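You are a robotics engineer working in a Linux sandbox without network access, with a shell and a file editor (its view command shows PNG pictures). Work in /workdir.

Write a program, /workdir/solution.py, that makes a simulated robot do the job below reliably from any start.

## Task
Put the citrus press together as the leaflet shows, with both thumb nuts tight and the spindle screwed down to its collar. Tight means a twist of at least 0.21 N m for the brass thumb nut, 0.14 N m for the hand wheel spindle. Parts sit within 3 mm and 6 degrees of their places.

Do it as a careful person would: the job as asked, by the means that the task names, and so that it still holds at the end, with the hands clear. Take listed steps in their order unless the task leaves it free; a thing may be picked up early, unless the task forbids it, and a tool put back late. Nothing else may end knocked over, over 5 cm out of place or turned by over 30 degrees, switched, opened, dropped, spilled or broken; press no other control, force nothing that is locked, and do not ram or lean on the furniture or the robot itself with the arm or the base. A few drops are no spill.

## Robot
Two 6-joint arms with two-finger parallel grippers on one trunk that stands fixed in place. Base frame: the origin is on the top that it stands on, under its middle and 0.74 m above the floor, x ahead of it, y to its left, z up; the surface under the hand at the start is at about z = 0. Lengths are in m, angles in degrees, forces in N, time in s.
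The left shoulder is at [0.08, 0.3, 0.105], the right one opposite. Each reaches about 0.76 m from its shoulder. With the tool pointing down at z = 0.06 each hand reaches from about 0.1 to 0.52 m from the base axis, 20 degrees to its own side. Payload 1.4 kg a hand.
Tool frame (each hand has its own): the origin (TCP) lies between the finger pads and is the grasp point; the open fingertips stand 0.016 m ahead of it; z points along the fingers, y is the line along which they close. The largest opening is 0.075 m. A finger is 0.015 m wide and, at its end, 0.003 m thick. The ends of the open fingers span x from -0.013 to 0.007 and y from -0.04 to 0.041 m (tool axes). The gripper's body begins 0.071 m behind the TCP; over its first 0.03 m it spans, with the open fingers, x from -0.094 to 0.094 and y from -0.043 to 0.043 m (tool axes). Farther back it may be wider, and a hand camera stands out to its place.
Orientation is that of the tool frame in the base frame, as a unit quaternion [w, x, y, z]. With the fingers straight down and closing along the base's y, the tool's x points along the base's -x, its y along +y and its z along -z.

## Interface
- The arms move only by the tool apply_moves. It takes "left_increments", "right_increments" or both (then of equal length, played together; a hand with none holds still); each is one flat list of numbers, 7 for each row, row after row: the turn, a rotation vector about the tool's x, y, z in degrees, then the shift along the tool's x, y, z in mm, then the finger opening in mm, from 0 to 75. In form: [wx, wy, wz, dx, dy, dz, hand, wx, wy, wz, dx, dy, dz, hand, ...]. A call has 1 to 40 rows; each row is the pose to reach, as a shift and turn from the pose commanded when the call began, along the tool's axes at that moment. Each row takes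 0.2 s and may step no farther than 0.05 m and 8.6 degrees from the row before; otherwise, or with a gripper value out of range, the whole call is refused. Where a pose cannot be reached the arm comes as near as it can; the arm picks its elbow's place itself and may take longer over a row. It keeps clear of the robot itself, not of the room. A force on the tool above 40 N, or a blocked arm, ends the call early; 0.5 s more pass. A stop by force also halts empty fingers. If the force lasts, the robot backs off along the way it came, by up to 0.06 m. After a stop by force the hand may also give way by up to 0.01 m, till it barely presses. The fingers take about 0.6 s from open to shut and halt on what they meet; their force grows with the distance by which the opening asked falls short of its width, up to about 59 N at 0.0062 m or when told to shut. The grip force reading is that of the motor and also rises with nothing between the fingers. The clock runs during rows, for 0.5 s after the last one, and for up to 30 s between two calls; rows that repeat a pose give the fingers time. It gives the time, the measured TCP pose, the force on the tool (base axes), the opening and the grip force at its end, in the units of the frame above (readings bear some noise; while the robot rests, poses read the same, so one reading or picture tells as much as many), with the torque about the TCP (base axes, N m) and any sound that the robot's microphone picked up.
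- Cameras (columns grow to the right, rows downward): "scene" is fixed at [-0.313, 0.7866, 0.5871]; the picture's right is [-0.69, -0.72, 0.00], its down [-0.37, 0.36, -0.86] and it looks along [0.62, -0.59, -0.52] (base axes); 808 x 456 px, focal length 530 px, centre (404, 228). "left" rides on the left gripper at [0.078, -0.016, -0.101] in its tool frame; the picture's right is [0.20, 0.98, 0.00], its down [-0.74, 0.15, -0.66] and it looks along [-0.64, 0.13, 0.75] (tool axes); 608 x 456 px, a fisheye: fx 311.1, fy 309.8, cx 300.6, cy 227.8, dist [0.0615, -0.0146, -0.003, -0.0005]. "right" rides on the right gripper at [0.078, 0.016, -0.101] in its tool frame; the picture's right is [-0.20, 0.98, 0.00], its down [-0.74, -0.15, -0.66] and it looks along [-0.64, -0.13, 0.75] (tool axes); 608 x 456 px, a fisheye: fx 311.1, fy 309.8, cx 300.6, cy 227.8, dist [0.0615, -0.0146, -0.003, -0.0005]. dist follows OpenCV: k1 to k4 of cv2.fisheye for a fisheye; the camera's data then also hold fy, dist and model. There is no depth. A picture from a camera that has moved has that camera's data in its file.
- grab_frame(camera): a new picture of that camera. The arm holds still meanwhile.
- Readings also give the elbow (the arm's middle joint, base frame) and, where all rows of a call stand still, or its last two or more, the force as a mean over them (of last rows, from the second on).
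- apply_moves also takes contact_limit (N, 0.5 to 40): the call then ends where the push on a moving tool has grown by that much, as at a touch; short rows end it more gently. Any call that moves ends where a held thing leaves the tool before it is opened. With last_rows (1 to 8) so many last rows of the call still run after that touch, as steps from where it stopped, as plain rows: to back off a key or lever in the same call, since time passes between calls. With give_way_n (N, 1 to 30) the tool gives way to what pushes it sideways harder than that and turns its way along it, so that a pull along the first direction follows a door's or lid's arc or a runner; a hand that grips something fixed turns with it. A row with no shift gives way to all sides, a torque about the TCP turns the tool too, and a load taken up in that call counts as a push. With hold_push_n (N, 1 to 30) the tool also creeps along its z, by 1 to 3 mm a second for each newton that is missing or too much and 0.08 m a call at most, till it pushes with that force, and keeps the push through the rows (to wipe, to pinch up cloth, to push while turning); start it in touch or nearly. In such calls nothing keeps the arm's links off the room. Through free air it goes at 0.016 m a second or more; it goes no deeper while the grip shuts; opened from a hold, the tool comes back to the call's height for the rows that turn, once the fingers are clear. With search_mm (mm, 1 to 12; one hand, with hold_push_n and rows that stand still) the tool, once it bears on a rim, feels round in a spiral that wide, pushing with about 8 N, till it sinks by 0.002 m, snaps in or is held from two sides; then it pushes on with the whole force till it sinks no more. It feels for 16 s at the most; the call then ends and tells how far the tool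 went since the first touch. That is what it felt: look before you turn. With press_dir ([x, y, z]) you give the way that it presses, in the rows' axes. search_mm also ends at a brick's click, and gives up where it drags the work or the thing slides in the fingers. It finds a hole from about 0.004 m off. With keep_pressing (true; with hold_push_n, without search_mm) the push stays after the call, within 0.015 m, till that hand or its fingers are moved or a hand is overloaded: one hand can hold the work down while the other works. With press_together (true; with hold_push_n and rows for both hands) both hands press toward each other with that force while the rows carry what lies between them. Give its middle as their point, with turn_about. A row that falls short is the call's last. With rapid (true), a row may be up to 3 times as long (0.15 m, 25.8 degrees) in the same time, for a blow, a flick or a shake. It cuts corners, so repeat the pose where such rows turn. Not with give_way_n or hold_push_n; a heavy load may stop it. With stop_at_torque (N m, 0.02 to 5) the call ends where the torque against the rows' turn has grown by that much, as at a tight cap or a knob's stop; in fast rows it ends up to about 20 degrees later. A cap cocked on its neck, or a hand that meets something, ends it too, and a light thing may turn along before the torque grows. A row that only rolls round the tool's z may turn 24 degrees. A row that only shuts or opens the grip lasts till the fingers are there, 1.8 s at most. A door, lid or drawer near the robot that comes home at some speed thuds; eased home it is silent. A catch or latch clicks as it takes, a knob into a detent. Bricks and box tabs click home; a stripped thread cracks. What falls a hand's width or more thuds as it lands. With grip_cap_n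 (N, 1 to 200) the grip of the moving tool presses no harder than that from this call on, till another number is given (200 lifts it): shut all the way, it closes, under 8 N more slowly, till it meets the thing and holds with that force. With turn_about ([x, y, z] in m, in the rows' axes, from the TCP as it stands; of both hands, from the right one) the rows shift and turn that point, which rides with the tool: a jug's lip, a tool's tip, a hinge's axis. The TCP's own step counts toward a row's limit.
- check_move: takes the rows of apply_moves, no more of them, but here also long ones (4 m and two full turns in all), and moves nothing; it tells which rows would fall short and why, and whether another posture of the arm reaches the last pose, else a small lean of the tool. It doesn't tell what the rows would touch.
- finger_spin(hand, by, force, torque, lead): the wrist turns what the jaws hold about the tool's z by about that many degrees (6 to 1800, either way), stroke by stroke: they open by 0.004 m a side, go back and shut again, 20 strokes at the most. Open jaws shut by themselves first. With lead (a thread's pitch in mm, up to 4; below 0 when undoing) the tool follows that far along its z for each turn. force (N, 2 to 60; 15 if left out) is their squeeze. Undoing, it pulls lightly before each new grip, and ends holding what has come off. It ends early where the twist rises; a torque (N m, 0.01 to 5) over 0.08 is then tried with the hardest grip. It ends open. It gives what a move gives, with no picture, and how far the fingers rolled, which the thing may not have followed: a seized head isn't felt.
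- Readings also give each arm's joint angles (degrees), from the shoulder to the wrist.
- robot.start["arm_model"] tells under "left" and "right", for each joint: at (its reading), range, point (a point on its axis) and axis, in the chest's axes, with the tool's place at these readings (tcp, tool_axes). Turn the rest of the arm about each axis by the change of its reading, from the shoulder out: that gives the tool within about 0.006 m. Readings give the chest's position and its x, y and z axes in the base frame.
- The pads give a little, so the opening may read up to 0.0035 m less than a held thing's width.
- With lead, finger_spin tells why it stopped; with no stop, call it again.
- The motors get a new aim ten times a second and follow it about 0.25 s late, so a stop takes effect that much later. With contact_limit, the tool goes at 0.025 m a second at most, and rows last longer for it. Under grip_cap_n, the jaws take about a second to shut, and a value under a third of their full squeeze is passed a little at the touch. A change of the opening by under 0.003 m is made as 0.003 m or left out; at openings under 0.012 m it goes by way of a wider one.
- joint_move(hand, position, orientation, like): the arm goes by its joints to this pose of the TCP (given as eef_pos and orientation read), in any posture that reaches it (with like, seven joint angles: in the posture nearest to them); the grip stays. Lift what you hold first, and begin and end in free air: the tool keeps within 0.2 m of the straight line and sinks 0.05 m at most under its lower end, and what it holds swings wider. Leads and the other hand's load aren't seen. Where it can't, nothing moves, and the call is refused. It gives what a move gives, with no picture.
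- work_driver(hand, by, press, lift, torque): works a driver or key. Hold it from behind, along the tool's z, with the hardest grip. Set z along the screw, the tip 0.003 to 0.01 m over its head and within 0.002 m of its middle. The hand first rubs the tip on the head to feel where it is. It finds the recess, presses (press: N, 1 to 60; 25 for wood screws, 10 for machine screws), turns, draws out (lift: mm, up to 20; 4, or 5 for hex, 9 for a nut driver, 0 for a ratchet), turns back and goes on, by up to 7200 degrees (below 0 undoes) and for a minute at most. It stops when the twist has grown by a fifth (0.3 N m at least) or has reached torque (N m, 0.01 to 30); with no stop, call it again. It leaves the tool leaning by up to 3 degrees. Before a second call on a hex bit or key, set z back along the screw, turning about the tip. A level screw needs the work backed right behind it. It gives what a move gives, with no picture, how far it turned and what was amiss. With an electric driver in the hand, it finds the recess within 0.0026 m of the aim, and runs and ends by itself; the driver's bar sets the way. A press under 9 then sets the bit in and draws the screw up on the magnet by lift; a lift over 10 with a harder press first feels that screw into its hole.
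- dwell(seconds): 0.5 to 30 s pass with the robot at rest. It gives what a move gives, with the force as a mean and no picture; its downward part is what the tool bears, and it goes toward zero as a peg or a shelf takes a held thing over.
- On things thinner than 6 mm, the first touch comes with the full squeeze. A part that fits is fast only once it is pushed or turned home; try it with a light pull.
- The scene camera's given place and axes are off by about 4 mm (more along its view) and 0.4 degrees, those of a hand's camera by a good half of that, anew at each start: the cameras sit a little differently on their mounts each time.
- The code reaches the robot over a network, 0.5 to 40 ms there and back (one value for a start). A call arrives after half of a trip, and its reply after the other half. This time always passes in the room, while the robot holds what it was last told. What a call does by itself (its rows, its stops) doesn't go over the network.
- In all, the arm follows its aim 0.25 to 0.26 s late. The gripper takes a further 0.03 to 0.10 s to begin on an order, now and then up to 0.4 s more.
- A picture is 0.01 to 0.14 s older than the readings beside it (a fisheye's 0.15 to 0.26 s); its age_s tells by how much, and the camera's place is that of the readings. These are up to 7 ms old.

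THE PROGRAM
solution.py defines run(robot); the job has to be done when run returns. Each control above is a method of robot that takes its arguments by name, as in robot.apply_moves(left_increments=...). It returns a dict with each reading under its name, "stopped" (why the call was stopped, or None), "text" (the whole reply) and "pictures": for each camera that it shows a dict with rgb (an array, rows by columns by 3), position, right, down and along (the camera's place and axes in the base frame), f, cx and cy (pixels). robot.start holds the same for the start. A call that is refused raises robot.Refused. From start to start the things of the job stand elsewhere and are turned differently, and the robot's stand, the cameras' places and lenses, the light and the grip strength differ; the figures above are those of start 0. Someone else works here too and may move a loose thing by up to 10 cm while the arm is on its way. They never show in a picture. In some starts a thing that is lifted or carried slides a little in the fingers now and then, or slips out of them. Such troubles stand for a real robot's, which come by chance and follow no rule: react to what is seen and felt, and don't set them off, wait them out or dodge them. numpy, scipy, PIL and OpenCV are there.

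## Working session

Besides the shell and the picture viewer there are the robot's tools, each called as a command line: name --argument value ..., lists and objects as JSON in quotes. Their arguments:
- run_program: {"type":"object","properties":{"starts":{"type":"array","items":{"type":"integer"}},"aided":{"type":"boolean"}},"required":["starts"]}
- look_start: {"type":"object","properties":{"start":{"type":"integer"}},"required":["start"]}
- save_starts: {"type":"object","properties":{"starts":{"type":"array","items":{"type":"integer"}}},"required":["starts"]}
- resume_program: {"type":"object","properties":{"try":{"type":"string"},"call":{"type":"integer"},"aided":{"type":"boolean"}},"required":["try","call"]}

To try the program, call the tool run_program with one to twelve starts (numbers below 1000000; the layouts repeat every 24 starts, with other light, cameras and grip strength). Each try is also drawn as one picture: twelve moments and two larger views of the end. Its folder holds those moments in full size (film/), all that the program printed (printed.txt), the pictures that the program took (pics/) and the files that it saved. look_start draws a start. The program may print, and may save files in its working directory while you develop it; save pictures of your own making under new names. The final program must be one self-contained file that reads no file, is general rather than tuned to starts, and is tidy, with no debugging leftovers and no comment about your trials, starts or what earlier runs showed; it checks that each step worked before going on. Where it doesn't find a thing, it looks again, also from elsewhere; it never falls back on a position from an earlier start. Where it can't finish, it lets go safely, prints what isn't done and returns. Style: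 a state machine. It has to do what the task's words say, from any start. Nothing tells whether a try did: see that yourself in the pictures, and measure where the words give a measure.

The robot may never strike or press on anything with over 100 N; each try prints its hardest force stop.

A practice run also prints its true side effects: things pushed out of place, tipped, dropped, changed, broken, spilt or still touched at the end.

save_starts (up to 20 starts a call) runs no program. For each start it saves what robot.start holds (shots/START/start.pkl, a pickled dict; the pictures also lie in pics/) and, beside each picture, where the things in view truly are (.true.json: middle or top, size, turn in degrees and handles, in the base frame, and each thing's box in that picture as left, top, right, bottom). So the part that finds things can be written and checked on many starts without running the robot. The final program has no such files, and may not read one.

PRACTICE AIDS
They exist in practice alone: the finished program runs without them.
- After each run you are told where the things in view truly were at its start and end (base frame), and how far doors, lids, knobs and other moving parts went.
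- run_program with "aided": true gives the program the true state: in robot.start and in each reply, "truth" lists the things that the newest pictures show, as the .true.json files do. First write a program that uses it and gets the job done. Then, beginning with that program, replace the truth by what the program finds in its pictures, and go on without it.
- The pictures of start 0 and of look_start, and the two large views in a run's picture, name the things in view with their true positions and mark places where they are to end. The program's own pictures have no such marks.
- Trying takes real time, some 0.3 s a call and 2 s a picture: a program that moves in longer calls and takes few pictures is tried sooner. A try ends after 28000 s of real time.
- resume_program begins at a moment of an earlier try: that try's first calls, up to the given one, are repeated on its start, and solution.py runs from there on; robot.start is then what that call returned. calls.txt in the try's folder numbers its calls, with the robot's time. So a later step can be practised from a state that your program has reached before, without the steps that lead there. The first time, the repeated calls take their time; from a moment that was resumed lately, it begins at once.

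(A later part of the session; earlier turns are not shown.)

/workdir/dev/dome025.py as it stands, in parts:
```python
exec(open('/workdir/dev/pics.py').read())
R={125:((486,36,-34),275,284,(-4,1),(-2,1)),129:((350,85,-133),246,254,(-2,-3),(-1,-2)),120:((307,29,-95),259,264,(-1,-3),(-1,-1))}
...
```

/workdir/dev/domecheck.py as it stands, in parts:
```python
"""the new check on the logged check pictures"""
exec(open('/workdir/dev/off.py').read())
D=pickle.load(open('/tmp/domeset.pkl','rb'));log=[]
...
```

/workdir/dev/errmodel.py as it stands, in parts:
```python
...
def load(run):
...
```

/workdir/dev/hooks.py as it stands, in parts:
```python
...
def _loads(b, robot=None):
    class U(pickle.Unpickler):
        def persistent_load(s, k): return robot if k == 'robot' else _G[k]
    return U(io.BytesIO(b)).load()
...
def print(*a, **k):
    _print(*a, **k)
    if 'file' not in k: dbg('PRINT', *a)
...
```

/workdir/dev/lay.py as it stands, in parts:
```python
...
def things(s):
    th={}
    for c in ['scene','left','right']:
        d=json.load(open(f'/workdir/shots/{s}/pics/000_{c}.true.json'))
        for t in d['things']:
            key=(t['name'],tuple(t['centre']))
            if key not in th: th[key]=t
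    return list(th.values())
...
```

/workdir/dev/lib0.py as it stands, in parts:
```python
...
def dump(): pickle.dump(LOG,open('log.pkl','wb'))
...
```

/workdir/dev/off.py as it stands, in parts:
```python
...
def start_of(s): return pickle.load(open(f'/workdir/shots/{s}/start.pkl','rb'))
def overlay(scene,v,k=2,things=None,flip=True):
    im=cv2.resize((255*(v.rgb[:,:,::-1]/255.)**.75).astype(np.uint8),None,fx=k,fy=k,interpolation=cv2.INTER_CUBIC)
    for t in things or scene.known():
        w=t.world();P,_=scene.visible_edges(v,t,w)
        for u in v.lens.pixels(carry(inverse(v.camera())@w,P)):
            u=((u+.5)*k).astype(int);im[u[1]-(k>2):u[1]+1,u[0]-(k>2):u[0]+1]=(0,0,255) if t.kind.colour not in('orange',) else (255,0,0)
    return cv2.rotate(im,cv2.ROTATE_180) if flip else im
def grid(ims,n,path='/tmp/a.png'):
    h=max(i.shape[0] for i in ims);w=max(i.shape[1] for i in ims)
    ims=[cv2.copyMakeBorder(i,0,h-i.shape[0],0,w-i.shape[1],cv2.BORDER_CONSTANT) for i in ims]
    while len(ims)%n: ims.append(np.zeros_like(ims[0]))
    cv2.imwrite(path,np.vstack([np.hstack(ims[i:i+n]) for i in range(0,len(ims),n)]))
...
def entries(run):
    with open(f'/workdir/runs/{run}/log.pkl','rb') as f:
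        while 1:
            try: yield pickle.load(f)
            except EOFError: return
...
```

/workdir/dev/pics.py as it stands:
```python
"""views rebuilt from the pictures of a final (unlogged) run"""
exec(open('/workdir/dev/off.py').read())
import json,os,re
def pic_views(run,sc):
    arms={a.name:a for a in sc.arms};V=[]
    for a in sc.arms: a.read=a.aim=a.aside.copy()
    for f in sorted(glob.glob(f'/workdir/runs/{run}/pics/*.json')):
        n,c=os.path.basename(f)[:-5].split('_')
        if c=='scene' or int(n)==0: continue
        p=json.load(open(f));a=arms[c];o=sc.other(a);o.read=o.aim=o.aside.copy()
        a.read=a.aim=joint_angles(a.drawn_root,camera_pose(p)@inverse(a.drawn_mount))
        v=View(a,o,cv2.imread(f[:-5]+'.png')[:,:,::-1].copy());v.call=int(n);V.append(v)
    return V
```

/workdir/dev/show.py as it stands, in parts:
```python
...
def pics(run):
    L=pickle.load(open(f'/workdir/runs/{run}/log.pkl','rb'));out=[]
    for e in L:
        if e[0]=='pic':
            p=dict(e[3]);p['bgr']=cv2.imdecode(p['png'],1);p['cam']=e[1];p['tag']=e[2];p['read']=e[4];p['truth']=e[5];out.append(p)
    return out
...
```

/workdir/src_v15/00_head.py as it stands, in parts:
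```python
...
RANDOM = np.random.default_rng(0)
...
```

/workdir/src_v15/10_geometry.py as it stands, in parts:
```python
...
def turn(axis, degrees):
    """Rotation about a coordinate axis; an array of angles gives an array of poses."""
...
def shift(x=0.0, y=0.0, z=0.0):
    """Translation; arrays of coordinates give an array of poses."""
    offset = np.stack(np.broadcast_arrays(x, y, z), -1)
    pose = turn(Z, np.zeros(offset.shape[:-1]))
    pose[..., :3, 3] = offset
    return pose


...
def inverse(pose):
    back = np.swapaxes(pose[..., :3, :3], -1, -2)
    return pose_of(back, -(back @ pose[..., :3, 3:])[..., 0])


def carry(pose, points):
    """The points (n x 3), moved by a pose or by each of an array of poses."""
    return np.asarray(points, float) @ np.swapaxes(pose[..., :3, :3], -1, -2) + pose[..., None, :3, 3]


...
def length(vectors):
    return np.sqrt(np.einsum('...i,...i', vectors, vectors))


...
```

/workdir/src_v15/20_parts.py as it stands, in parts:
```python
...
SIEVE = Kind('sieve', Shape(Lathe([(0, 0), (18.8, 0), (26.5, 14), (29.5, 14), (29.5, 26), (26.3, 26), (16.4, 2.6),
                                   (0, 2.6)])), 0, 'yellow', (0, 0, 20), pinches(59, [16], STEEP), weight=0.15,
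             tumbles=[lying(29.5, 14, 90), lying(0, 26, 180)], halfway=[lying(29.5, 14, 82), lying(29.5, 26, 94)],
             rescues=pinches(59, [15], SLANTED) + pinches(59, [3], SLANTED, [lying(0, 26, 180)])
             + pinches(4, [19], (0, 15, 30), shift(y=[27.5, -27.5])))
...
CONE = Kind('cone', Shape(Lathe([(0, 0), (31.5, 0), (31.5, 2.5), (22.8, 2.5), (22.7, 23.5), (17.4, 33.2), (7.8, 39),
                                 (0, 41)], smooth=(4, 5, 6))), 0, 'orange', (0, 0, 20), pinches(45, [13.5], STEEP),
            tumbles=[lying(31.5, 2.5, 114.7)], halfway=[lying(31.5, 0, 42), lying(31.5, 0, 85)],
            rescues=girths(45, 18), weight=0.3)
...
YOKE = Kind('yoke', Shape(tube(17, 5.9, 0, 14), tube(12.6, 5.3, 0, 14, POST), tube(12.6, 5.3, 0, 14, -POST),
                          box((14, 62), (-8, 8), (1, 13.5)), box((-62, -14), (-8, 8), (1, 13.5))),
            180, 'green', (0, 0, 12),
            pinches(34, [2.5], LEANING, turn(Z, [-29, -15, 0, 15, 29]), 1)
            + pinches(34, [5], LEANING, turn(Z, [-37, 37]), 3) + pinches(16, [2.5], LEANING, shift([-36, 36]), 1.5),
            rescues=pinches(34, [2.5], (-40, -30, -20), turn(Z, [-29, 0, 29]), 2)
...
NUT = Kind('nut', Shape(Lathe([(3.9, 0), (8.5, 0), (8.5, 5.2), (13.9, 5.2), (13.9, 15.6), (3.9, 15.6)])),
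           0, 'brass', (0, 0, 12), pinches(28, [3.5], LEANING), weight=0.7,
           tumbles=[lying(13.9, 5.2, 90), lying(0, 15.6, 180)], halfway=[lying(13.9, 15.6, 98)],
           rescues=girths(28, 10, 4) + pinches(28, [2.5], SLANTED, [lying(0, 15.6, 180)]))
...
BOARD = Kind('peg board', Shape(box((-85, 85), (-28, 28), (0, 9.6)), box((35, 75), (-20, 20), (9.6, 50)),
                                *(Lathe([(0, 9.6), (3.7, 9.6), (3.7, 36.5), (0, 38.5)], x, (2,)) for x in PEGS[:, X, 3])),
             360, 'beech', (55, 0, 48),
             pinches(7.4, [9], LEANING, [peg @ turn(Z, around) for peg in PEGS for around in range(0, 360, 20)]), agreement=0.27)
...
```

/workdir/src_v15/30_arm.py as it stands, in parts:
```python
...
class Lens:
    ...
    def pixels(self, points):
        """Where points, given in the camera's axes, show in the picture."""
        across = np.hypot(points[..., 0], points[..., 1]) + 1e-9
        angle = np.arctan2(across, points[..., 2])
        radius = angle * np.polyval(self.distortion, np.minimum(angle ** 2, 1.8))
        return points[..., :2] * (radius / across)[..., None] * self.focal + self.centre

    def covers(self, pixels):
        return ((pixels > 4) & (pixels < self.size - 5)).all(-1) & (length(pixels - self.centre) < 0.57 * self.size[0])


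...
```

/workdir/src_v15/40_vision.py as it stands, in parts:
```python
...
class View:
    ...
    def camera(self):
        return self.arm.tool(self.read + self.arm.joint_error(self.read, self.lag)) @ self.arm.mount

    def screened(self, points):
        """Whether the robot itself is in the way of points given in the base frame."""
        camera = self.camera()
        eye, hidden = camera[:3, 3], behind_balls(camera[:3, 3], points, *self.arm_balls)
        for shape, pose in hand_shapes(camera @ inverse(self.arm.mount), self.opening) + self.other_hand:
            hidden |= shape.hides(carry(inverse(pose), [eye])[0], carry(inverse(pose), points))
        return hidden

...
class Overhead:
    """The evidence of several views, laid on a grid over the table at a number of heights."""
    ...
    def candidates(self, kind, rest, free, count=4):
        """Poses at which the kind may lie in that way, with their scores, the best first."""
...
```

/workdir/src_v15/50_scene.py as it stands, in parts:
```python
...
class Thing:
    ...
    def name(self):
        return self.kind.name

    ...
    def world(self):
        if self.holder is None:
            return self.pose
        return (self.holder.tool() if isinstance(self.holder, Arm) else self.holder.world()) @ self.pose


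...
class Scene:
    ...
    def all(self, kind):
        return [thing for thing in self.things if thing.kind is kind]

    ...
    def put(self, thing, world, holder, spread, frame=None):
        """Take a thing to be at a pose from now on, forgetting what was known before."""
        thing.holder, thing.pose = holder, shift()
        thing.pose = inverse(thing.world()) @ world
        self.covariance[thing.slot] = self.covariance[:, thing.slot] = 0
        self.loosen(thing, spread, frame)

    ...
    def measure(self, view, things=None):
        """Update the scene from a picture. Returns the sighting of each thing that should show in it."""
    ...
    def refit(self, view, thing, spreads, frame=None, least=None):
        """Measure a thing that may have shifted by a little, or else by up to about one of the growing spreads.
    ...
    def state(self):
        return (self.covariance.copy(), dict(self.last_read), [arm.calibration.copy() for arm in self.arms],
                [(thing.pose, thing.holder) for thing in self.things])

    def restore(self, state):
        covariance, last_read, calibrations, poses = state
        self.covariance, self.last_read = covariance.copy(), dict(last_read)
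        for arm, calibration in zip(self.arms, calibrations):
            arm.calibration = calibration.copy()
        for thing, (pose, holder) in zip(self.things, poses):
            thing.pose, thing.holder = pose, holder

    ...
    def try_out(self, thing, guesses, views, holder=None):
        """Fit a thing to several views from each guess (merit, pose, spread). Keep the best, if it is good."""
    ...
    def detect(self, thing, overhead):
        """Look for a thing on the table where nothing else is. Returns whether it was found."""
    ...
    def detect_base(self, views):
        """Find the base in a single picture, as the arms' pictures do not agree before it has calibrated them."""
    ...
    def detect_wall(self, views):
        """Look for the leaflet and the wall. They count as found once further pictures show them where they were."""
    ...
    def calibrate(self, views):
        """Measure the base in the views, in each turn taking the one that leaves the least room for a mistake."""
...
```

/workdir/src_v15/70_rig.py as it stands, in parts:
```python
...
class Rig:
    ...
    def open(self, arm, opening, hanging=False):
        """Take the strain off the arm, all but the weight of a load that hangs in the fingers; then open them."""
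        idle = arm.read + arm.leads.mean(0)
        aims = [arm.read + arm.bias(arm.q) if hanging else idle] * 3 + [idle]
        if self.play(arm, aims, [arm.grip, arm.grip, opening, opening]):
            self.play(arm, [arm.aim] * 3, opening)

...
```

```bash
cd /workdir; cat dev/off.py | head -60; cat > dev/knob.py <<'E'
exec(open('/workdir/dev/pics.py').read())
import time
s=141;sc=Scene(start_of(s));V=pic_views('027_start141',sc)
print([(v.call,v.arm.name[0]) for v in V])
S=[v for v in V if v.call<=54]
t=time.time()
sc.detect_base(S[:4]);sc.calibrate(S);print(sc.base.pose[:3,3]);sc.detect_wall(S);sc.detect_wall(S);print(sc.walls,time.time()-t)
oh=Overhead(sc,S)
for k in (BOARD,YOKE,SIEVE,CONE): print(k.name,sc.detect(sc.all(k)[0],oh),sc.all(k)[0].pose[:2,3])
nut=sc.all(NUT)[0]
for m,p in oh.candidates(NUT,shift(),sc.free,10):
    st=sc.state();nut.agreement=0
    ok=sc.try_out(nut,[(m,p,[.02,.02,.02,3,3,.1])],oh.views);print('%.2f'%m,p[:2,3],ok,'%.2f'%nut.agreement);sc.restore(st)
ims=[]
for P in ((420,645,15),(430,-425,8),(259,-88,8)):
    c=[]
    for v in V:
        r=carry(inverse(v.camera()),[P]);u=v.lens.pixels(r)
        if r[0,2]>0 and v.lens.covers(u)[0] and not v.screened(np.array([P],float))[0]: c.append((length(r[0]),v,u[0]))
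    c.sort(key=lambda x:x[0])
    for d,v,u in ([x for x in c if x[1].call<=54][:3]+c[:3]):
        w=int(311*60/d)+10;im=cv2.getRectSubPix(v.rgb,(2*w,2*w),tuple(map(float,u)));im=cv2.resize(im,(260,260),interpolation=cv2.INTER_CUBIC)[::-1,::-1,::-1].copy()
        ims.append(cv2.putText(im,f'{v.call} d{d:.0f}',(5,20),0,.6,(0,255,255),2))
    while len(ims)%6: ims.append(np.zeros((260,260,3),np.uint8))
cv2.imwrite('/tmp/knob.png',np.vstack([np.hstack(ims[i:i+6]) for i in range(0,len(ims),6)]))
E
time python3 dev/knob.py; python3 - <<'E'
import json,glob
for s in (3,10,19,21):
    seen={}
    for f in glob.glob(f'/workdir/shots/{s}/pics/*.true.json'):
        d=json.load(open(f));d=d if isinstance(d,list) else d.get('things',d)
        for t in d: seen[t['name']]=(t.get('middle'),t.get('size'))
    print(s,{k:v for k,v in seen.items() if 'knob' in k or 'gold' in k or 'brass' in k})
E
```

```text
"""offline helpers: load the src library and replay recorded pictures"""
import pickle,glob,sys,time,numpy as np,cv2
sys.path.insert(0,'/workdir/dev')
for f in sorted(glob.glob('/workdir/src/*.py')): exec(compile(open(f).read(),f,'exec'))
np.set_printoptions(precision=2,linewidth=220,suppress=True)
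NAMES={'press base':BASE,'steel juice cup':CUP,'yellow pulp sieve':SIEVE,'funnel cradle':CRADLE,'press funnel':FUNNEL,'orange reamer cone':CONE,'press dome':DOME,'green yoke':YOKE,'long black sleeve':SLEEVE,'hand wheel spindle':SPINDLE,'brass thumb nut':NUT,'beech peg board':BOARD,'leaflet':LEAFLET}
def true_pose(t):
    k=NAMES[t['name']];c=np.array(t['centre'])*1000
    return shift(*c)@turn(Z,t['yaw'])@turn(Y,t['tilt'])@shift(z=-t['size'][2]*500)
def old_views(run,scene):
    import lib0
    L=pickle.load(open(f'/workdir/runs/{run}/log.pkl','rb'));V=[];arms={a.name:a for a in scene.arms}
    for e in L:
        if e[0]=='move':
            for a in scene.arms: a.take(e[4])
            arms[e[1]].aim=lib0.ik(e[1],e[2],e[3])
        if e[0]=='pic':
            p=dict(e[3]);p['rgb']=cv2.imdecode(p['png'],1)[:,:,::-1].copy();v=View(p,arms[e[1]],scene.other(arms[e[1]]));v.truth=e[5];v.tag=e[2];V.append(v)
    return V
def start_of(s): return pickle.load(open(f'/workdir/shots/{s}/start.pkl','rb'))
def overlay(scene,v,k=2,things=None,flip=True):
    im=cv2.resize((255*(v.rgb[:,:,::-1]/255.)**.75).astype(np.uint8),None,fx=k,fy=k,interpolation=cv2.INTER_CUBIC)
    for t in things or scene.known():
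        w=t.world();P,_=scene.visible_edges(v,t,w)
        for u in v.lens.pixels(carry(inverse(v.camera())@w,P)):
            u=((u+.5)*k).astype(int);im[u[1]-(k>2):u[1]+1,u[0]-(k>2):u[0]+1]=(0,0,255) if t.kind.colour not in('orange',) else (255,0,0)
    return cv2.rotate(im,cv2.ROTATE_180) if flip else im
def grid(ims,n,path='/tmp/a.png'):
    h=max(i.shape[0] for i in ims);w=max(i.shape[1] for i in ims)
    ims=[cv2.copyMakeBorder(i,0,h-i.shape[0],0,w-i.shape[1],cv2.BORDER_CONSTANT) for i in ims]
    while len(ims)%n: ims.append(np.zeros_like(ims[0]))
    cv2.imwrite(path,np.vstack([np.hstack(ims[i:i+n]) for i in range(0,len(ims),n)]))
def seed(scene,T,noise=0):
    used=set()
    for t in T:
        if t['name'] not in NAMES: continue
        th=[x for x in scene.all(NAMES[t['name']]) if x not in used][0];used.add(th)
        th.true=true_pose(t);scene.put(th,shift(*RANDOM.normal(size=2)*noise)@th.true,None,[.02,.02,3*bool(th.kind.period),3+noise,3+noise,.1] if th.kind is not SPINDLE else [2,2,3,3,3,1])
import zlib,io
_hk=open('/workdir/dev/hooks.py').read()
exec(_hk[:_hk.index('class _Robot')].replace("_G = globals()","_G = globals()\nclass _Robot: pass"))
def entries(run):
    with open(f'/workdir/runs/{run}/log.pkl','rb') as f:
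        while 1:
            try: yield pickle.load(f)
            except EOFError: return
def snap(e,start):
    sc,v=_loads(zlib.decompress(e[2]));sc.fixtures=Scene(start).fixtures;v.rgb=cv2.imdecode(v.rgb,1);v.truth=e[3];return sc,v
def views_of(run):
    """fresh scene + all views of a run, bound to it"""
    V=[]
    for e in entries(run):
        if e[0]=='start': st=e[1];sc=Scene(st)
        if e[0]=='view':
            _,v=snap(e,st);v.arm=sc.arms[v.arm.side<0];v.lens=v.arm.lens;v.arm_balls=getattr(v,'arm_balls',None) or v.other_arm;V.append(v)
    T={(t['name'],tuple(t['centre'])):t for t in st.get('truth',[])+[t for v in V for t in v.truth or []]}
    return sc,V,list(T.values()),st
def why(sc,arm,q,opening,ignore=(),load=()):
    c,r=arm.balls(q,opening,load);c=c[0];n0=len(load);out=[((c[:,2]-r)[30+n0:-4].min(),'floor',(c[:,2]-r)[30+n0:-4].argmin()+30+n0)]
    for n,(sh,p) in [('fix',f) for f in sc.fixtures]+[(t.name,(t.kind.shape,t.world())) for t in sc.known() if t not in ignore]:
[(9, 'l'), (12, 'l'), (14, 'l'), (17, 'l'), (21, 'r'), (23, 'r'), (26, 'r'), (29, 'r'), (32, 'r'), (35, 'r'), (39, 'l'), (41, 'l'), (45, 'r'), (48, 'r'), (50, 'r'), (55, 'l'), (57, 'l'), (60, 'l'), (62, 'l'), (65, 'l'), (67, 'l'), (71, 'r'), (73, 'r'), (76, 'r'), (79, 'r'), (82, 'r'), (87, 'r'), (90, 'r'), (97, 'r'), (105, 'r'), (109, 'l'), (111, 'l'), (115, 'l'), (118, 'l'), (122, 'l'), (125, 'l'), (131, 'l'), (133, 'l'), (136, 'l'), (141, 'l'), (146, 'l'), (147, 'r'), (152, 'l'), (153, 'r'), (160, 'r'), (161, 'l'), (164, 'r'), (168, 'r'), (172, 'r'), (176, 'r'), (178, 'r'), (182, 'r'), (190, 'r'), (192, 'r'), (195, 'r'), (200, 'r'), (204, 'r'), (205, 'l'), (211, 'r'), (212, 'l'), (218, 'l'), (219, 'r'), (223, 'r'), (225, 'r'), (229, 'r'), (234, 'r'), (235, 'l'), (239, 'r'), (240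, 'l'), (248, 'r'), (249, 'l'), (257, 'l'), (258, 'r'), (259, 'r'), (260, 'l'), (263, 'r'), (266, 'r'), (270, 'r'), (274, 'r'), (275, 'l'), (284, 'l'), (285, 'r'), (288, 'r'), (291, 'r'), (295, 'r'), (300, 'r'), (301, 'l'), (303, 'r'), (304, 'l'), (310, 'l'), (311, 'r'), (315, 'l'), (318, 'l'), (323, 'l'), (327, 'l'), (328, 'r'), (340, 'r'), (341, 'l'), (344, 'l'), (349, 'l'), (353, 'l'), (357, 'l'), (358, 'r'), (370, 'r'), (371, 'l'), (375, 'l'), (391, 'l'), (403, 'l'), (415, 'l'), (429, 'l'), (434, 'l'), (445, 'l'), (447, 'l'), (452, 'l'), (459, 'l'), (464, 'l'), (465, 'r'), (474, 'r'), (475, 'l'), (477, 'l'), (479, 'r'), (481, 'l'), (487, 'r'), (492, 'r'), (501, 'l'), (507, 'l'), (518, 'r'), (522, 'r'), (528, 'r'), (534, 'r'), (540, 'l'), (547, 'l'), (558, 'l'), (564, 'l'), (573, 'r'), (579, 'r'), (585, 'r'), (591, 'l'), (597, 'l'), (607, 'l'), (616, 'l'), (626, 'r'), (632, 'r')]
[297.16  64.58  -0.  ]
[[  1.     0.     0.   708.88]] 6.078112602233887
peg board True [ 544.07 -194.21]
yoke True [418.33 238.97]
sieve True [151.1 175.3]
cone True [ 269.53 -336.39]
0.35 [272. -91.] True 0.79
0.19 [440. 659.] False 0.00
0.10 [428. 626.] False 0.00
0.09 [431. 647.] True 0.31
3 {'brass thumb nut': (None, [0.028, 0.028, 0.016]), 'gold top knob': (None, [0.032, 0.032, 0.043])}
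10 {'brass thumb nut': (None, [0.028, 0.028, 0.016]), 'gold top knob': (None, [0.032, 0.032, 0.043])}
19 {'brass thumb nut': (None, [0.028, 0.028, 0.016]), 'gold top knob': (None, [0.032, 0.032, 0.043])}
21 {'brass thumb nut': (None, [0.028, 0.028, 0.016]), 'gold top knob': (None, [0.032, 0.032, 0.043])}
real	0m14.796s
user	0m14.793s
sys	0m0.368s
```

View /tmp/knob.png

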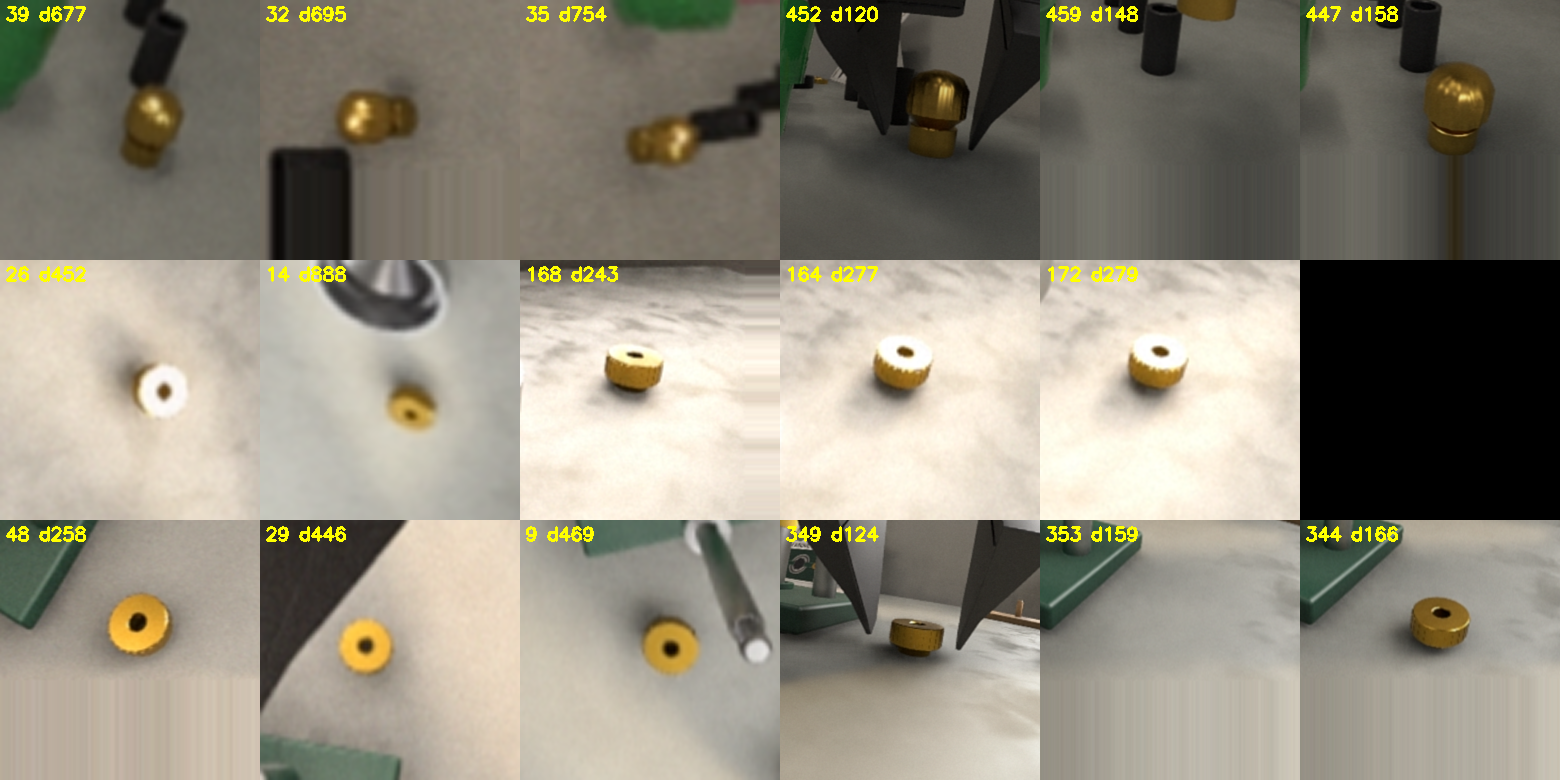

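```bash
cd /workdir; cat dev/agr.py | head -40; ls runs | sed 's/_.*//' | uniq -c | tr '\n' ' '; ls runs/*/log.pkl | wc -l; nproc; python3 - <<'E'
import json,glob
for s in (3,10,19,21):
    seen={}
    for f in glob.glob(f'/workdir/shots/{s}/pics/*.true.json'):
        d=json.load(open(f));d=d if isinstance(d,list) else d.get('things',d)
        for t in d: seen[t['name']+str(t.get('centre'))]=(t.get('centre'),t.get('size'))
    print(s,[(k) for k,v in seen.items() if 'knob' in k or 'gold' in k or 'brass' in k])
E
```

```text
"""agr.py part i j k..: cases of /tmp/cases.pkl, with the points coloured by agreement"""
exec(open('/workdir/dev/conv.py').read().split("if __name__")[0])
C=[c for c in pickle.load(open('/tmp/cases.pkl','rb')) if c[3]==sys.argv[1]];ims=[]
import os
if os.environ.get('PATCH'): exec(open(os.environ['PATCH']).read())
for i in sys.argv[2:]:
    run,call,state,kn,idx,e,st=C[int(i)];sc,v=snap(e,st);th=sc.things[idx]
    for _ in range(3): sc.loosen(th,[2,2,2,3,3,3]);sc.measure(v,[th])
    P,D=sc.visible_edges(v,th,th.world());o=Outline(v,inverse(v.camera())@th.world(),P,D);o.find_edges(4);o.match(np.zeros(6),.7)
    lo,hi=o.pixels.min(0)-8,o.pixels.max(0)+8;k=min(700/(hi-lo)[0],520/(hi-lo)[1]);M=np.array([[k,0,-k*lo[0]],[0,k,-k*lo[1]]])
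    im=cv2.warpAffine((255*(v.rgb[:,:,::-1]/255.)**.7).astype(np.uint8),M,(700,520),flags=cv2.INTER_CUBIC)
    for u,a in zip(o.pixels,o.agreement): cv2.circle(im,tuple((k*(u-lo)).round().astype(int)),1,(0,255,0) if a>.35 else (0,0,255),-1)
    ims.append(cv2.putText(cv2.rotate(im,cv2.ROTATE_180),'%s %d %.2f'%(run[-2:],call,o.agreement.mean()),(5,20),0,.6,(0,255,255),2))
grid(ims,2)
      1 003       1 004       3 005       1 006       6 007       1 008       3 009       1 010      12 011       3 012       1 013       1 014      12 015       2 016      12 017      12 018      12 019       1 020      11 021      12 022      12 023      12 024      12 025      12 027 129
2
3 ['brass thumb nut[0.339, -0.471, 0.008]', 'brass thumb nut[0.518, -0.157, 0.008]', 'gold top knob[0.42, 0.545, 0.022]']
10 ['brass thumb nut[0.295, -0.301, 0.008]', 'brass thumb nut[0.217, -0.349, 0.008]', 'gold top knob[0.42, 0.545, 0.022]']
19 ['brass thumb nut[0.228, -0.142, 0.008]', 'brass thumb nut[0.506, -0.165, 0.008]', 'gold top knob[0.42, 0.645, 0.022]']
21 ['brass thumb nut[0.43, -0.425, 0.008]', 'brass thumb nut[0.259, -0.088, 0.008]', 'gold top knob[0.42, 0.645, 0.022]']
```

```bash
cd /workdir; cat dev/hooks.py | sed -n 1,90p; cat > dev/knob2.py <<'E'
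exec(open('/workdir/dev/pics.py').read())
s=141;sc=Scene(start_of(s));V=pic_views('027_start141',sc)
B=shift(283,64)@turn(Z,93);sc.put(sc.base,B,None,[.02,.02,.3,.3,.3,.1])
sc.calibrate([v for v in V if v.call<60])
for v in V:
    if 60<=v.call<445: sc.measure(v,[sc.base])
nut=sc.all(NUT)[0];by={v.call:v for v in V};ims=[]
for P,calls in (((420,645),(447,452)),((259,-88),(344,349))):
  for k in range(4):
    st=sc.state()
    sc.put(nut,shift(*P)@shift(*RANDOM.normal(size=2)*8),None,[.02,.02,.02,5,5,.1]);nut.agreement=.31;out=[]
    for c,least in zip(calls,(None,.2)):
        v=by[c];v.opening=46
        r=sc.refit(v,nut,[(0,0,0,8,8,0)],shift(*carry(nut.pose,[NUT.patch])[0]),least);out.append((c,r,round(float(nut.agreement),2),nut.pose[:3,3].round(0)))
        if k==0: ims.append(overlay(sc,v,1,[nut]))
    print(out);sc.restore(st)
grid(ims,2)
E
python3 dev/knob2.py
```

```text
# ===== DEV HOOKS =====
import pickle, io, time, os, sys, zlib, traceback
np.set_printoptions(precision=2, linewidth=200, suppress=True)
_G = globals()
def _named():
    out = {}
    for k, v in _G.items():
        if isinstance(v, (Kind, Shape)) or (isinstance(v, type) and v.__module__ == Kind.__module__): out[id(v)] = k
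    return out
class _P(pickle.Pickler):
    def __init__(s, f): super().__init__(f); s.named = _named()
    def persistent_id(s, o):
        if isinstance(o, _Robot): return 'robot'
        if isinstance(o, type): return None
        return s.named.get(id(o))
    def reducer_override(s, o):
        if isinstance(o, type) and id(o) in s.named: return eval, (s.named[id(o)], _Glob())
        return NotImplemented
class _Glob: pass
def _dumps(o):
    f = io.BytesIO(); named = _named()
    class P(pickle.Pickler):
        def persistent_id(s, x):
            if isinstance(x, _Robot): return 'robot'
            return named.get(id(x))
        def reducer_override(s, x):
            if not isinstance(x, type) and id(type(x)) in named and hasattr(x, '__dict__') and not isinstance(x, BaseException):
                d = dict(x.__dict__)
                if isinstance(x, View): d['rgb'] = cv2.imencode('.png', x.rgb)[1] if _KEEP_RGB[0] else None
                if isinstance(x, Scene): d.pop('fixtures')
                return object.__new__, (type(x),), d
            return NotImplemented
    P(f, 4).dump(o)
    return f.getvalue()
_KEEP_RGB = [True]
def _loads(b, robot=None):
    class U(pickle.Unpickler):
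        def persistent_load(s, k): return robot if k == 'robot' else _G[k]
    return U(io.BytesIO(b)).load()
class _Robot:
    def __init__(s, r, calls=0): s.r = r; s.start = r.start; s.Refused = r.Refused; s.calls = calls; s.last = r.start; s.truth = r.start.get('truth'); s.t = r.start.get('time_s', 0)
    def __getattr__(s, n):
        def f(**k):
            if s.t > CAP[0]: raise _Stop('time')
            s.calls += 1
            rep = getattr(s.r, n)(**k)
            if n != 'grab_frame': s.last = rep
            if rep.get('truth'): s.truth = rep['truth']
            s.t = rep.get('time_s', s.t)
            _log(('call', s.calls, n, k, {a: b for a, b in rep.items() if a not in ('pictures', 'text', 'truth')}, rep['text'] if rep.get('stopped') or 'sound' in str(list(rep)) else None))
            return rep
        return f
def _log(e):
    with open('log.pkl', 'ab') as f: pickle.dump(e, f)
def dbg(*a):
    with open('dbg.txt', 'a') as f: print(f'[{_R[0].calls} {_R[0].t:.0f}s]' if _R[0] else '', *a, file=f)
_R = [None]
_look = Rig.look
def _look_logged(self, arm):
    v = _look(self, arm); v.call = self.robot.calls
    _KEEP_RGB[0] = True
    _log(('view', self.robot.calls, zlib.compress(_dumps((self.scene, v)), 1), self.robot.truth))
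    return v
Rig.look = _look_logged
def _truth_errors(job):
    T = _R[0].truth or []
    names = {'press base': BASE, 'steel juice cup': CUP, 'yellow pulp sieve': SIEVE, 'funnel cradle': CRADLE, 'press funnel': FUNNEL, 'orange reamer cone': CONE, 'press dome': DOME, 'green yoke': YOKE, 'long black sleeve': SLEEVE, 'hand wheel spindle': SPINDLE, 'brass thumb nut': NUT, 'beech peg board': BOARD, 'leaflet': LEAFLET}
    e = job.errand
    if not e or e.thing.pose is None: return ''
    c = [np.array(t['centre']) * 1000 - carry(e.thing.world(), [e.thing.kind.shape.middle])[0] for t in T if names.get(t['name']) is e.thing.kind]
    b = [np.array(t['centre']) * 1000 - carry(job.scene.base.world(), [BASE.shape.middle])[0] for t in T if t['name'] == 'press base']
    if b: job._off = b[0]
    return (min(c, key=length) - getattr(job, '_off', 0)).round(1) if c else ''
class _Stop(Exception): pass
def _wrap(name):
    method = getattr(Job, name)
    def state(self):
        _KEEP_RGB[0] = name in ('find_base', 'find_parts', 'search')
        views = self.lookout.views
        if not _KEEP_RGB[0]: self.lookout.views = []
        _log(('state', _R[0].calls, name, zlib.compress(_dumps(self), 1)))
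        self.lookout.views = views
        e = self.errand
        dbg(name, *((e.thing.name, e.arm.name, 'tilt %.0f' % angle_between(e.hold.tool[:3, 2], -np.eye(3)[2]), 'w', e.hold.width, 'relay' * (e.spot is not None)) if e and name == 'reach' else ()), 'cpu %.0f' % time.process_time())
        if name in STOP_AT or name == 'choose' and len(self.steps) <= LEFT[0]: raise _Stop(name)
        return method(self)
    state.__name__ = name
    setattr(Job, name, state)
[(447, True, 0.32, array([423., 661.,   0.])), (452, True, 0.25, array([423., 661.,   0.]))]
[(447, True, 0.32, array([423., 662.,  -0.])), (452, True, 0.29, array([423., 662.,  -0.]))]
[(447, True, 0.32, array([424., 661.,   0.])), (452, True, 0.21, array([424., 661.,   0.]))]
[(447, False, 0.31, array([414., 641.,   0.])), (452, True, 0.21, array([414., 641.,   0.]))]
[(344, True, 0.65, array([258., -88.,  -0.])), (349, True, 0.69, array([257., -89.,  -0.]))]
[(344, True, 0.66, array([259., -88.,  -0.])), (349, True, 0.69, array([258., -89.,  -0.]))]
[(344, True, 0.65, array([258., -88.,  -0.])), (349, True, 0.69, array([257., -89.,  -0.]))]
[(344, True, 0.65, array([258., -88.,  -0.])), (349, True, 0.69, array([258., -89.,  -0.]))]
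```

```bash
cd /workdir; cat > dev/agstat.py <<'E'
exec(open('/workdir/dev/off.py').read())
import os,collections,multiprocessing as mp
def one(run):
    out=[]
    try:
        first=True;state=None;pics=0;job=None;recs=[]
        for e in entries(run):
            if e[0]=='state':
                state=e[2]
                if state=='choose' and first:
                    first=False;job=_loads(zlib.decompress(e[3]))
                    for t in job.scene.things: out.append(('survey',t.kind.name,t.agreement if t.pose is not None else -1,run,0))
                if state=='reach':
                    job=_loads(zlib.decompress(e[3]));th=job.errand.thing;idx=[t is th for t in job.scene.things].index(True);pics=0
                    flat=th.holder is None;lean=th.world()[2,2]<.99;prior=th.agreement
                if state=='grasp' and flat:
                    job=_loads(zlib.decompress(e[3]));out.append(('between',th.kind.name+'*'*th.astray,job.errand.thing.agreement,run,e[1]))
            if e[0]=='view' and state=='reach':
                pics+=1
                if pics==2 and flat:
                    sc,v=_loads(zlib.decompress(e[2]));out.append(('above',th.kind.name+'*'*th.astray,sc.things[idx].agreement,run,e[1]))
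    except Exception as x: out.append(('err',repr(x)[:60],0,run,0))
    return out
runs=sorted(r for r in os.listdir('runs') if r[:3]>='017' and os.path.exists(f'runs/{r}/log.pkl'))
with mp.Pool(2) as p: R=sum(p.map(one,runs),[])
pickle.dump(R,open('/tmp/agstat.pkl','wb'))
G=collections.defaultdict(list)
for w,n,a,r,c in R: G[w,n].append((a,r,c))
for k in sorted(G):
    L=sorted(x for x in G[k] if x[0]>=0);a=np.array([x[0] for x in L])
    print(k,len(L),'miss',len(G[k])-len(L),np.percentile(a,[0,2,5,10,25,50]).round(2),[(r[:3]+'_'+r[9:],c,round(float(x),2)) for x,r,c in L[:3]] if 'nut' in k[1] else '')
E
time timeout 300 python3 dev/agstat.py
```

```text
('above', 'cone') 78 miss 0 [0.42 0.47 0.49 0.5  0.53 0.56] 
('above', 'cone*') 6 miss 0 [0.52 0.52 0.53 0.54 0.56 0.57] 
('above', 'cradle') 84 miss 0 [0.4  0.41 0.42 0.44 0.47 0.5 ] 
('above', 'cradle*') 3 miss 0 [0.47 0.47 0.47 0.48 0.5  0.53] 
('above', 'cup') 90 miss 0 [0.35 0.45 0.47 0.5  0.56 0.6 ] 
('above', 'cup*') 22 miss 0 [0.36 0.38 0.42 0.44 0.49 0.53] 
('above', 'dome') 87 miss 0 [0.34 0.38 0.4  0.42 0.45 0.49] 
('above', 'dome*') 4 miss 0 [0.43 0.44 0.45 0.46 0.51 0.54] 
('above', 'funnel') 79 miss 0 [0.5  0.51 0.51 0.53 0.57 0.61] 
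('above', 'funnel*') 8 miss 0 [0.47 0.48 0.49 0.51 0.56 0.59] 
('above', 'nut') 139 miss 0 [0.5  0.53 0.59 0.63 0.67 0.69] [('019_47', 302, 0.5), ('021_62', 302, 0.51), ('019_39', 422, 0.52)]
('above', 'nut*') 6 miss 0 [0.45 0.46 0.46 0.48 0.51 0.59] [('024_74', 465, 0.45), ('023_64', 527, 0.51), ('024_74', 334, 0.51)]
('above', 'peg board') 4 miss 0 [0.55 0.55 0.55 0.55 0.55 0.56] 
('above', 'sieve') 82 miss 0 [0.69 0.71 0.73 0.74 0.78 0.8 ] 
('above', 'sieve*') 6 miss 0 [0.56 0.56 0.56 0.57 0.57 0.65] 
('above', 'sleeve') 141 miss 0 [0.52 0.62 0.66 0.69 0.75 0.78] 
('above', 'sleeve*') 4 miss 0 [0.53 0.53 0.53 0.54 0.55 0.67] 
('above', 'spindle') 91 miss 0 [0.28 0.31 0.33 0.36 0.39 0.43] 
('above', 'spindle*') 5 miss 0 [0.32 0.32 0.33 0.34 0.38 0.4 ] 
('above', 'yoke') 82 miss 0 [0.49 0.52 0.53 0.54 0.58 0.6 ] 
('above', 'yoke*') 1 miss 0 [0.64 0.64 0.64 0.64 0.64 0.64] 
('between', 'cone') 75 miss 0 [0.46 0.46 0.47 0.48 0.5  0.53] 
('between', 'cone*') 6 miss 0 [0.48 0.48 0.48 0.48 0.49 0.54] 
('between', 'cradle') 83 miss 0 [0.35 0.36 0.37 0.38 0.4  0.43] 
('between', 'cradle*') 3 miss 0 [0.4  0.4  0.4  0.41 0.42 0.44] 
('between', 'cup') 86 miss 0 [0.28 0.44 0.49 0.51 0.55 0.57] 
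('between', 'cup*') 18 miss 0 [0.46 0.46 0.47 0.5  0.54 0.56] 
('between', 'dome') 83 miss 0 [0.31 0.33 0.36 0.38 0.41 0.45] 
('between', 'dome*') 4 miss 0 [0.32 0.33 0.35 0.37 0.46 0.51] 
('between', 'funnel') 77 miss 0 [0.44 0.46 0.47 0.49 0.53 0.56] 
('between', 'funnel*') 8 miss 0 [0.5  0.5  0.5  0.51 0.53 0.58] 
('between', 'nut') 138 miss 0 [0.27 0.47 0.51 0.53 0.59 0.64] [('024_56', 415, 0.27), ('022_57', 475, 0.38), ('024_101', 469, 0.44)]
('between', 'nut*') 6 miss 0 [0.3  0.31 0.32 0.33 0.4  0.5 ] [('024_74', 335, 0.3), ('024_74', 466, 0.37), ('023_64', 494, 0.5)]
('between', 'peg board') 4 miss 0 [0.48 0.48 0.48 0.49 0.51 0.54] 
('between', 'sieve') 79 miss 0 [0.56 0.58 0.6  0.63 0.66 0.7 ] 
('between', 'sieve*') 4 miss 0 [0.53 0.54 0.55 0.57 0.63 0.68] 
('between', 'sleeve') 140 miss 0 [0.64 0.72 0.74 0.78 0.82 0.86] 
('between', 'sleeve*') 3 miss 0 [0.28 0.3  0.33 0.38 0.53 0.78] 
('between', 'spindle') 84 miss 0 [0.27 0.28 0.29 0.3  0.33 0.37] 
('between', 'spindle*') 5 miss 0 [0.32 0.32 0.32 0.32 0.32 0.37] 
('between', 'yoke') 79 miss 0 [0.4  0.41 0.44 0.45 0.47 0.51] 
('between', 'yoke*') 1 miss 0 [0.6 0.6 0.6 0.6 0.6 0.6] 
('survey', 'base') 84 miss 0 [0. 0. 0. 0. 0. 0.] 
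('survey', 'cone') 83 miss 1 [0.39 0.44 0.49 0.53 0.56 0.58] 
('survey', 'cradle') 84 miss 0 [0.49 0.52 0.55 0.62 0.65 0.7 ] 
('survey', 'cup') 84 miss 0 [0.42 0.5  0.51 0.55 0.58 0.63] 
('survey', 'dome') 83 miss 1 [0.36 0.37 0.41 0.43 0.46 0.5 ] 
('survey', 'funnel') 83 miss 1 [0.39 0.42 0.47 0.53 0.6  0.66] 
('survey', 'leaflet') 84 miss 0 [0.46 0.51 0.55 0.59 0.61 0.65] 
('survey', 'nut') 167 miss 1 [0.51 0.56 0.62 0.66 0.7  0.74] [('018_24', 0, 0.51), ('023_72', 0, 0.53), ('020_59', 0, 0.55)]
('survey', 'peg board') 83 miss 1 [0.44 0.46 0.49 0.51 0.56 0.59] 
('survey', 'sieve') 83 miss 1 [0.5  0.58 0.65 0.67 0.71 0.77] 
('survey', 'sleeve') 166 miss 2 [0.56 0.58 0.6  0.62 0.66 0.69] 
('survey', 'spindle') 81 miss 3 [0.27 0.3  0.31 0.35 0.39 0.44] 
('survey', 'yoke') 83 miss 1 [0.49 0.54 0.56 0.59 0.62 0.66] 
real	0m9.536s
user	0m7.456s
sys	0m4.619s
```

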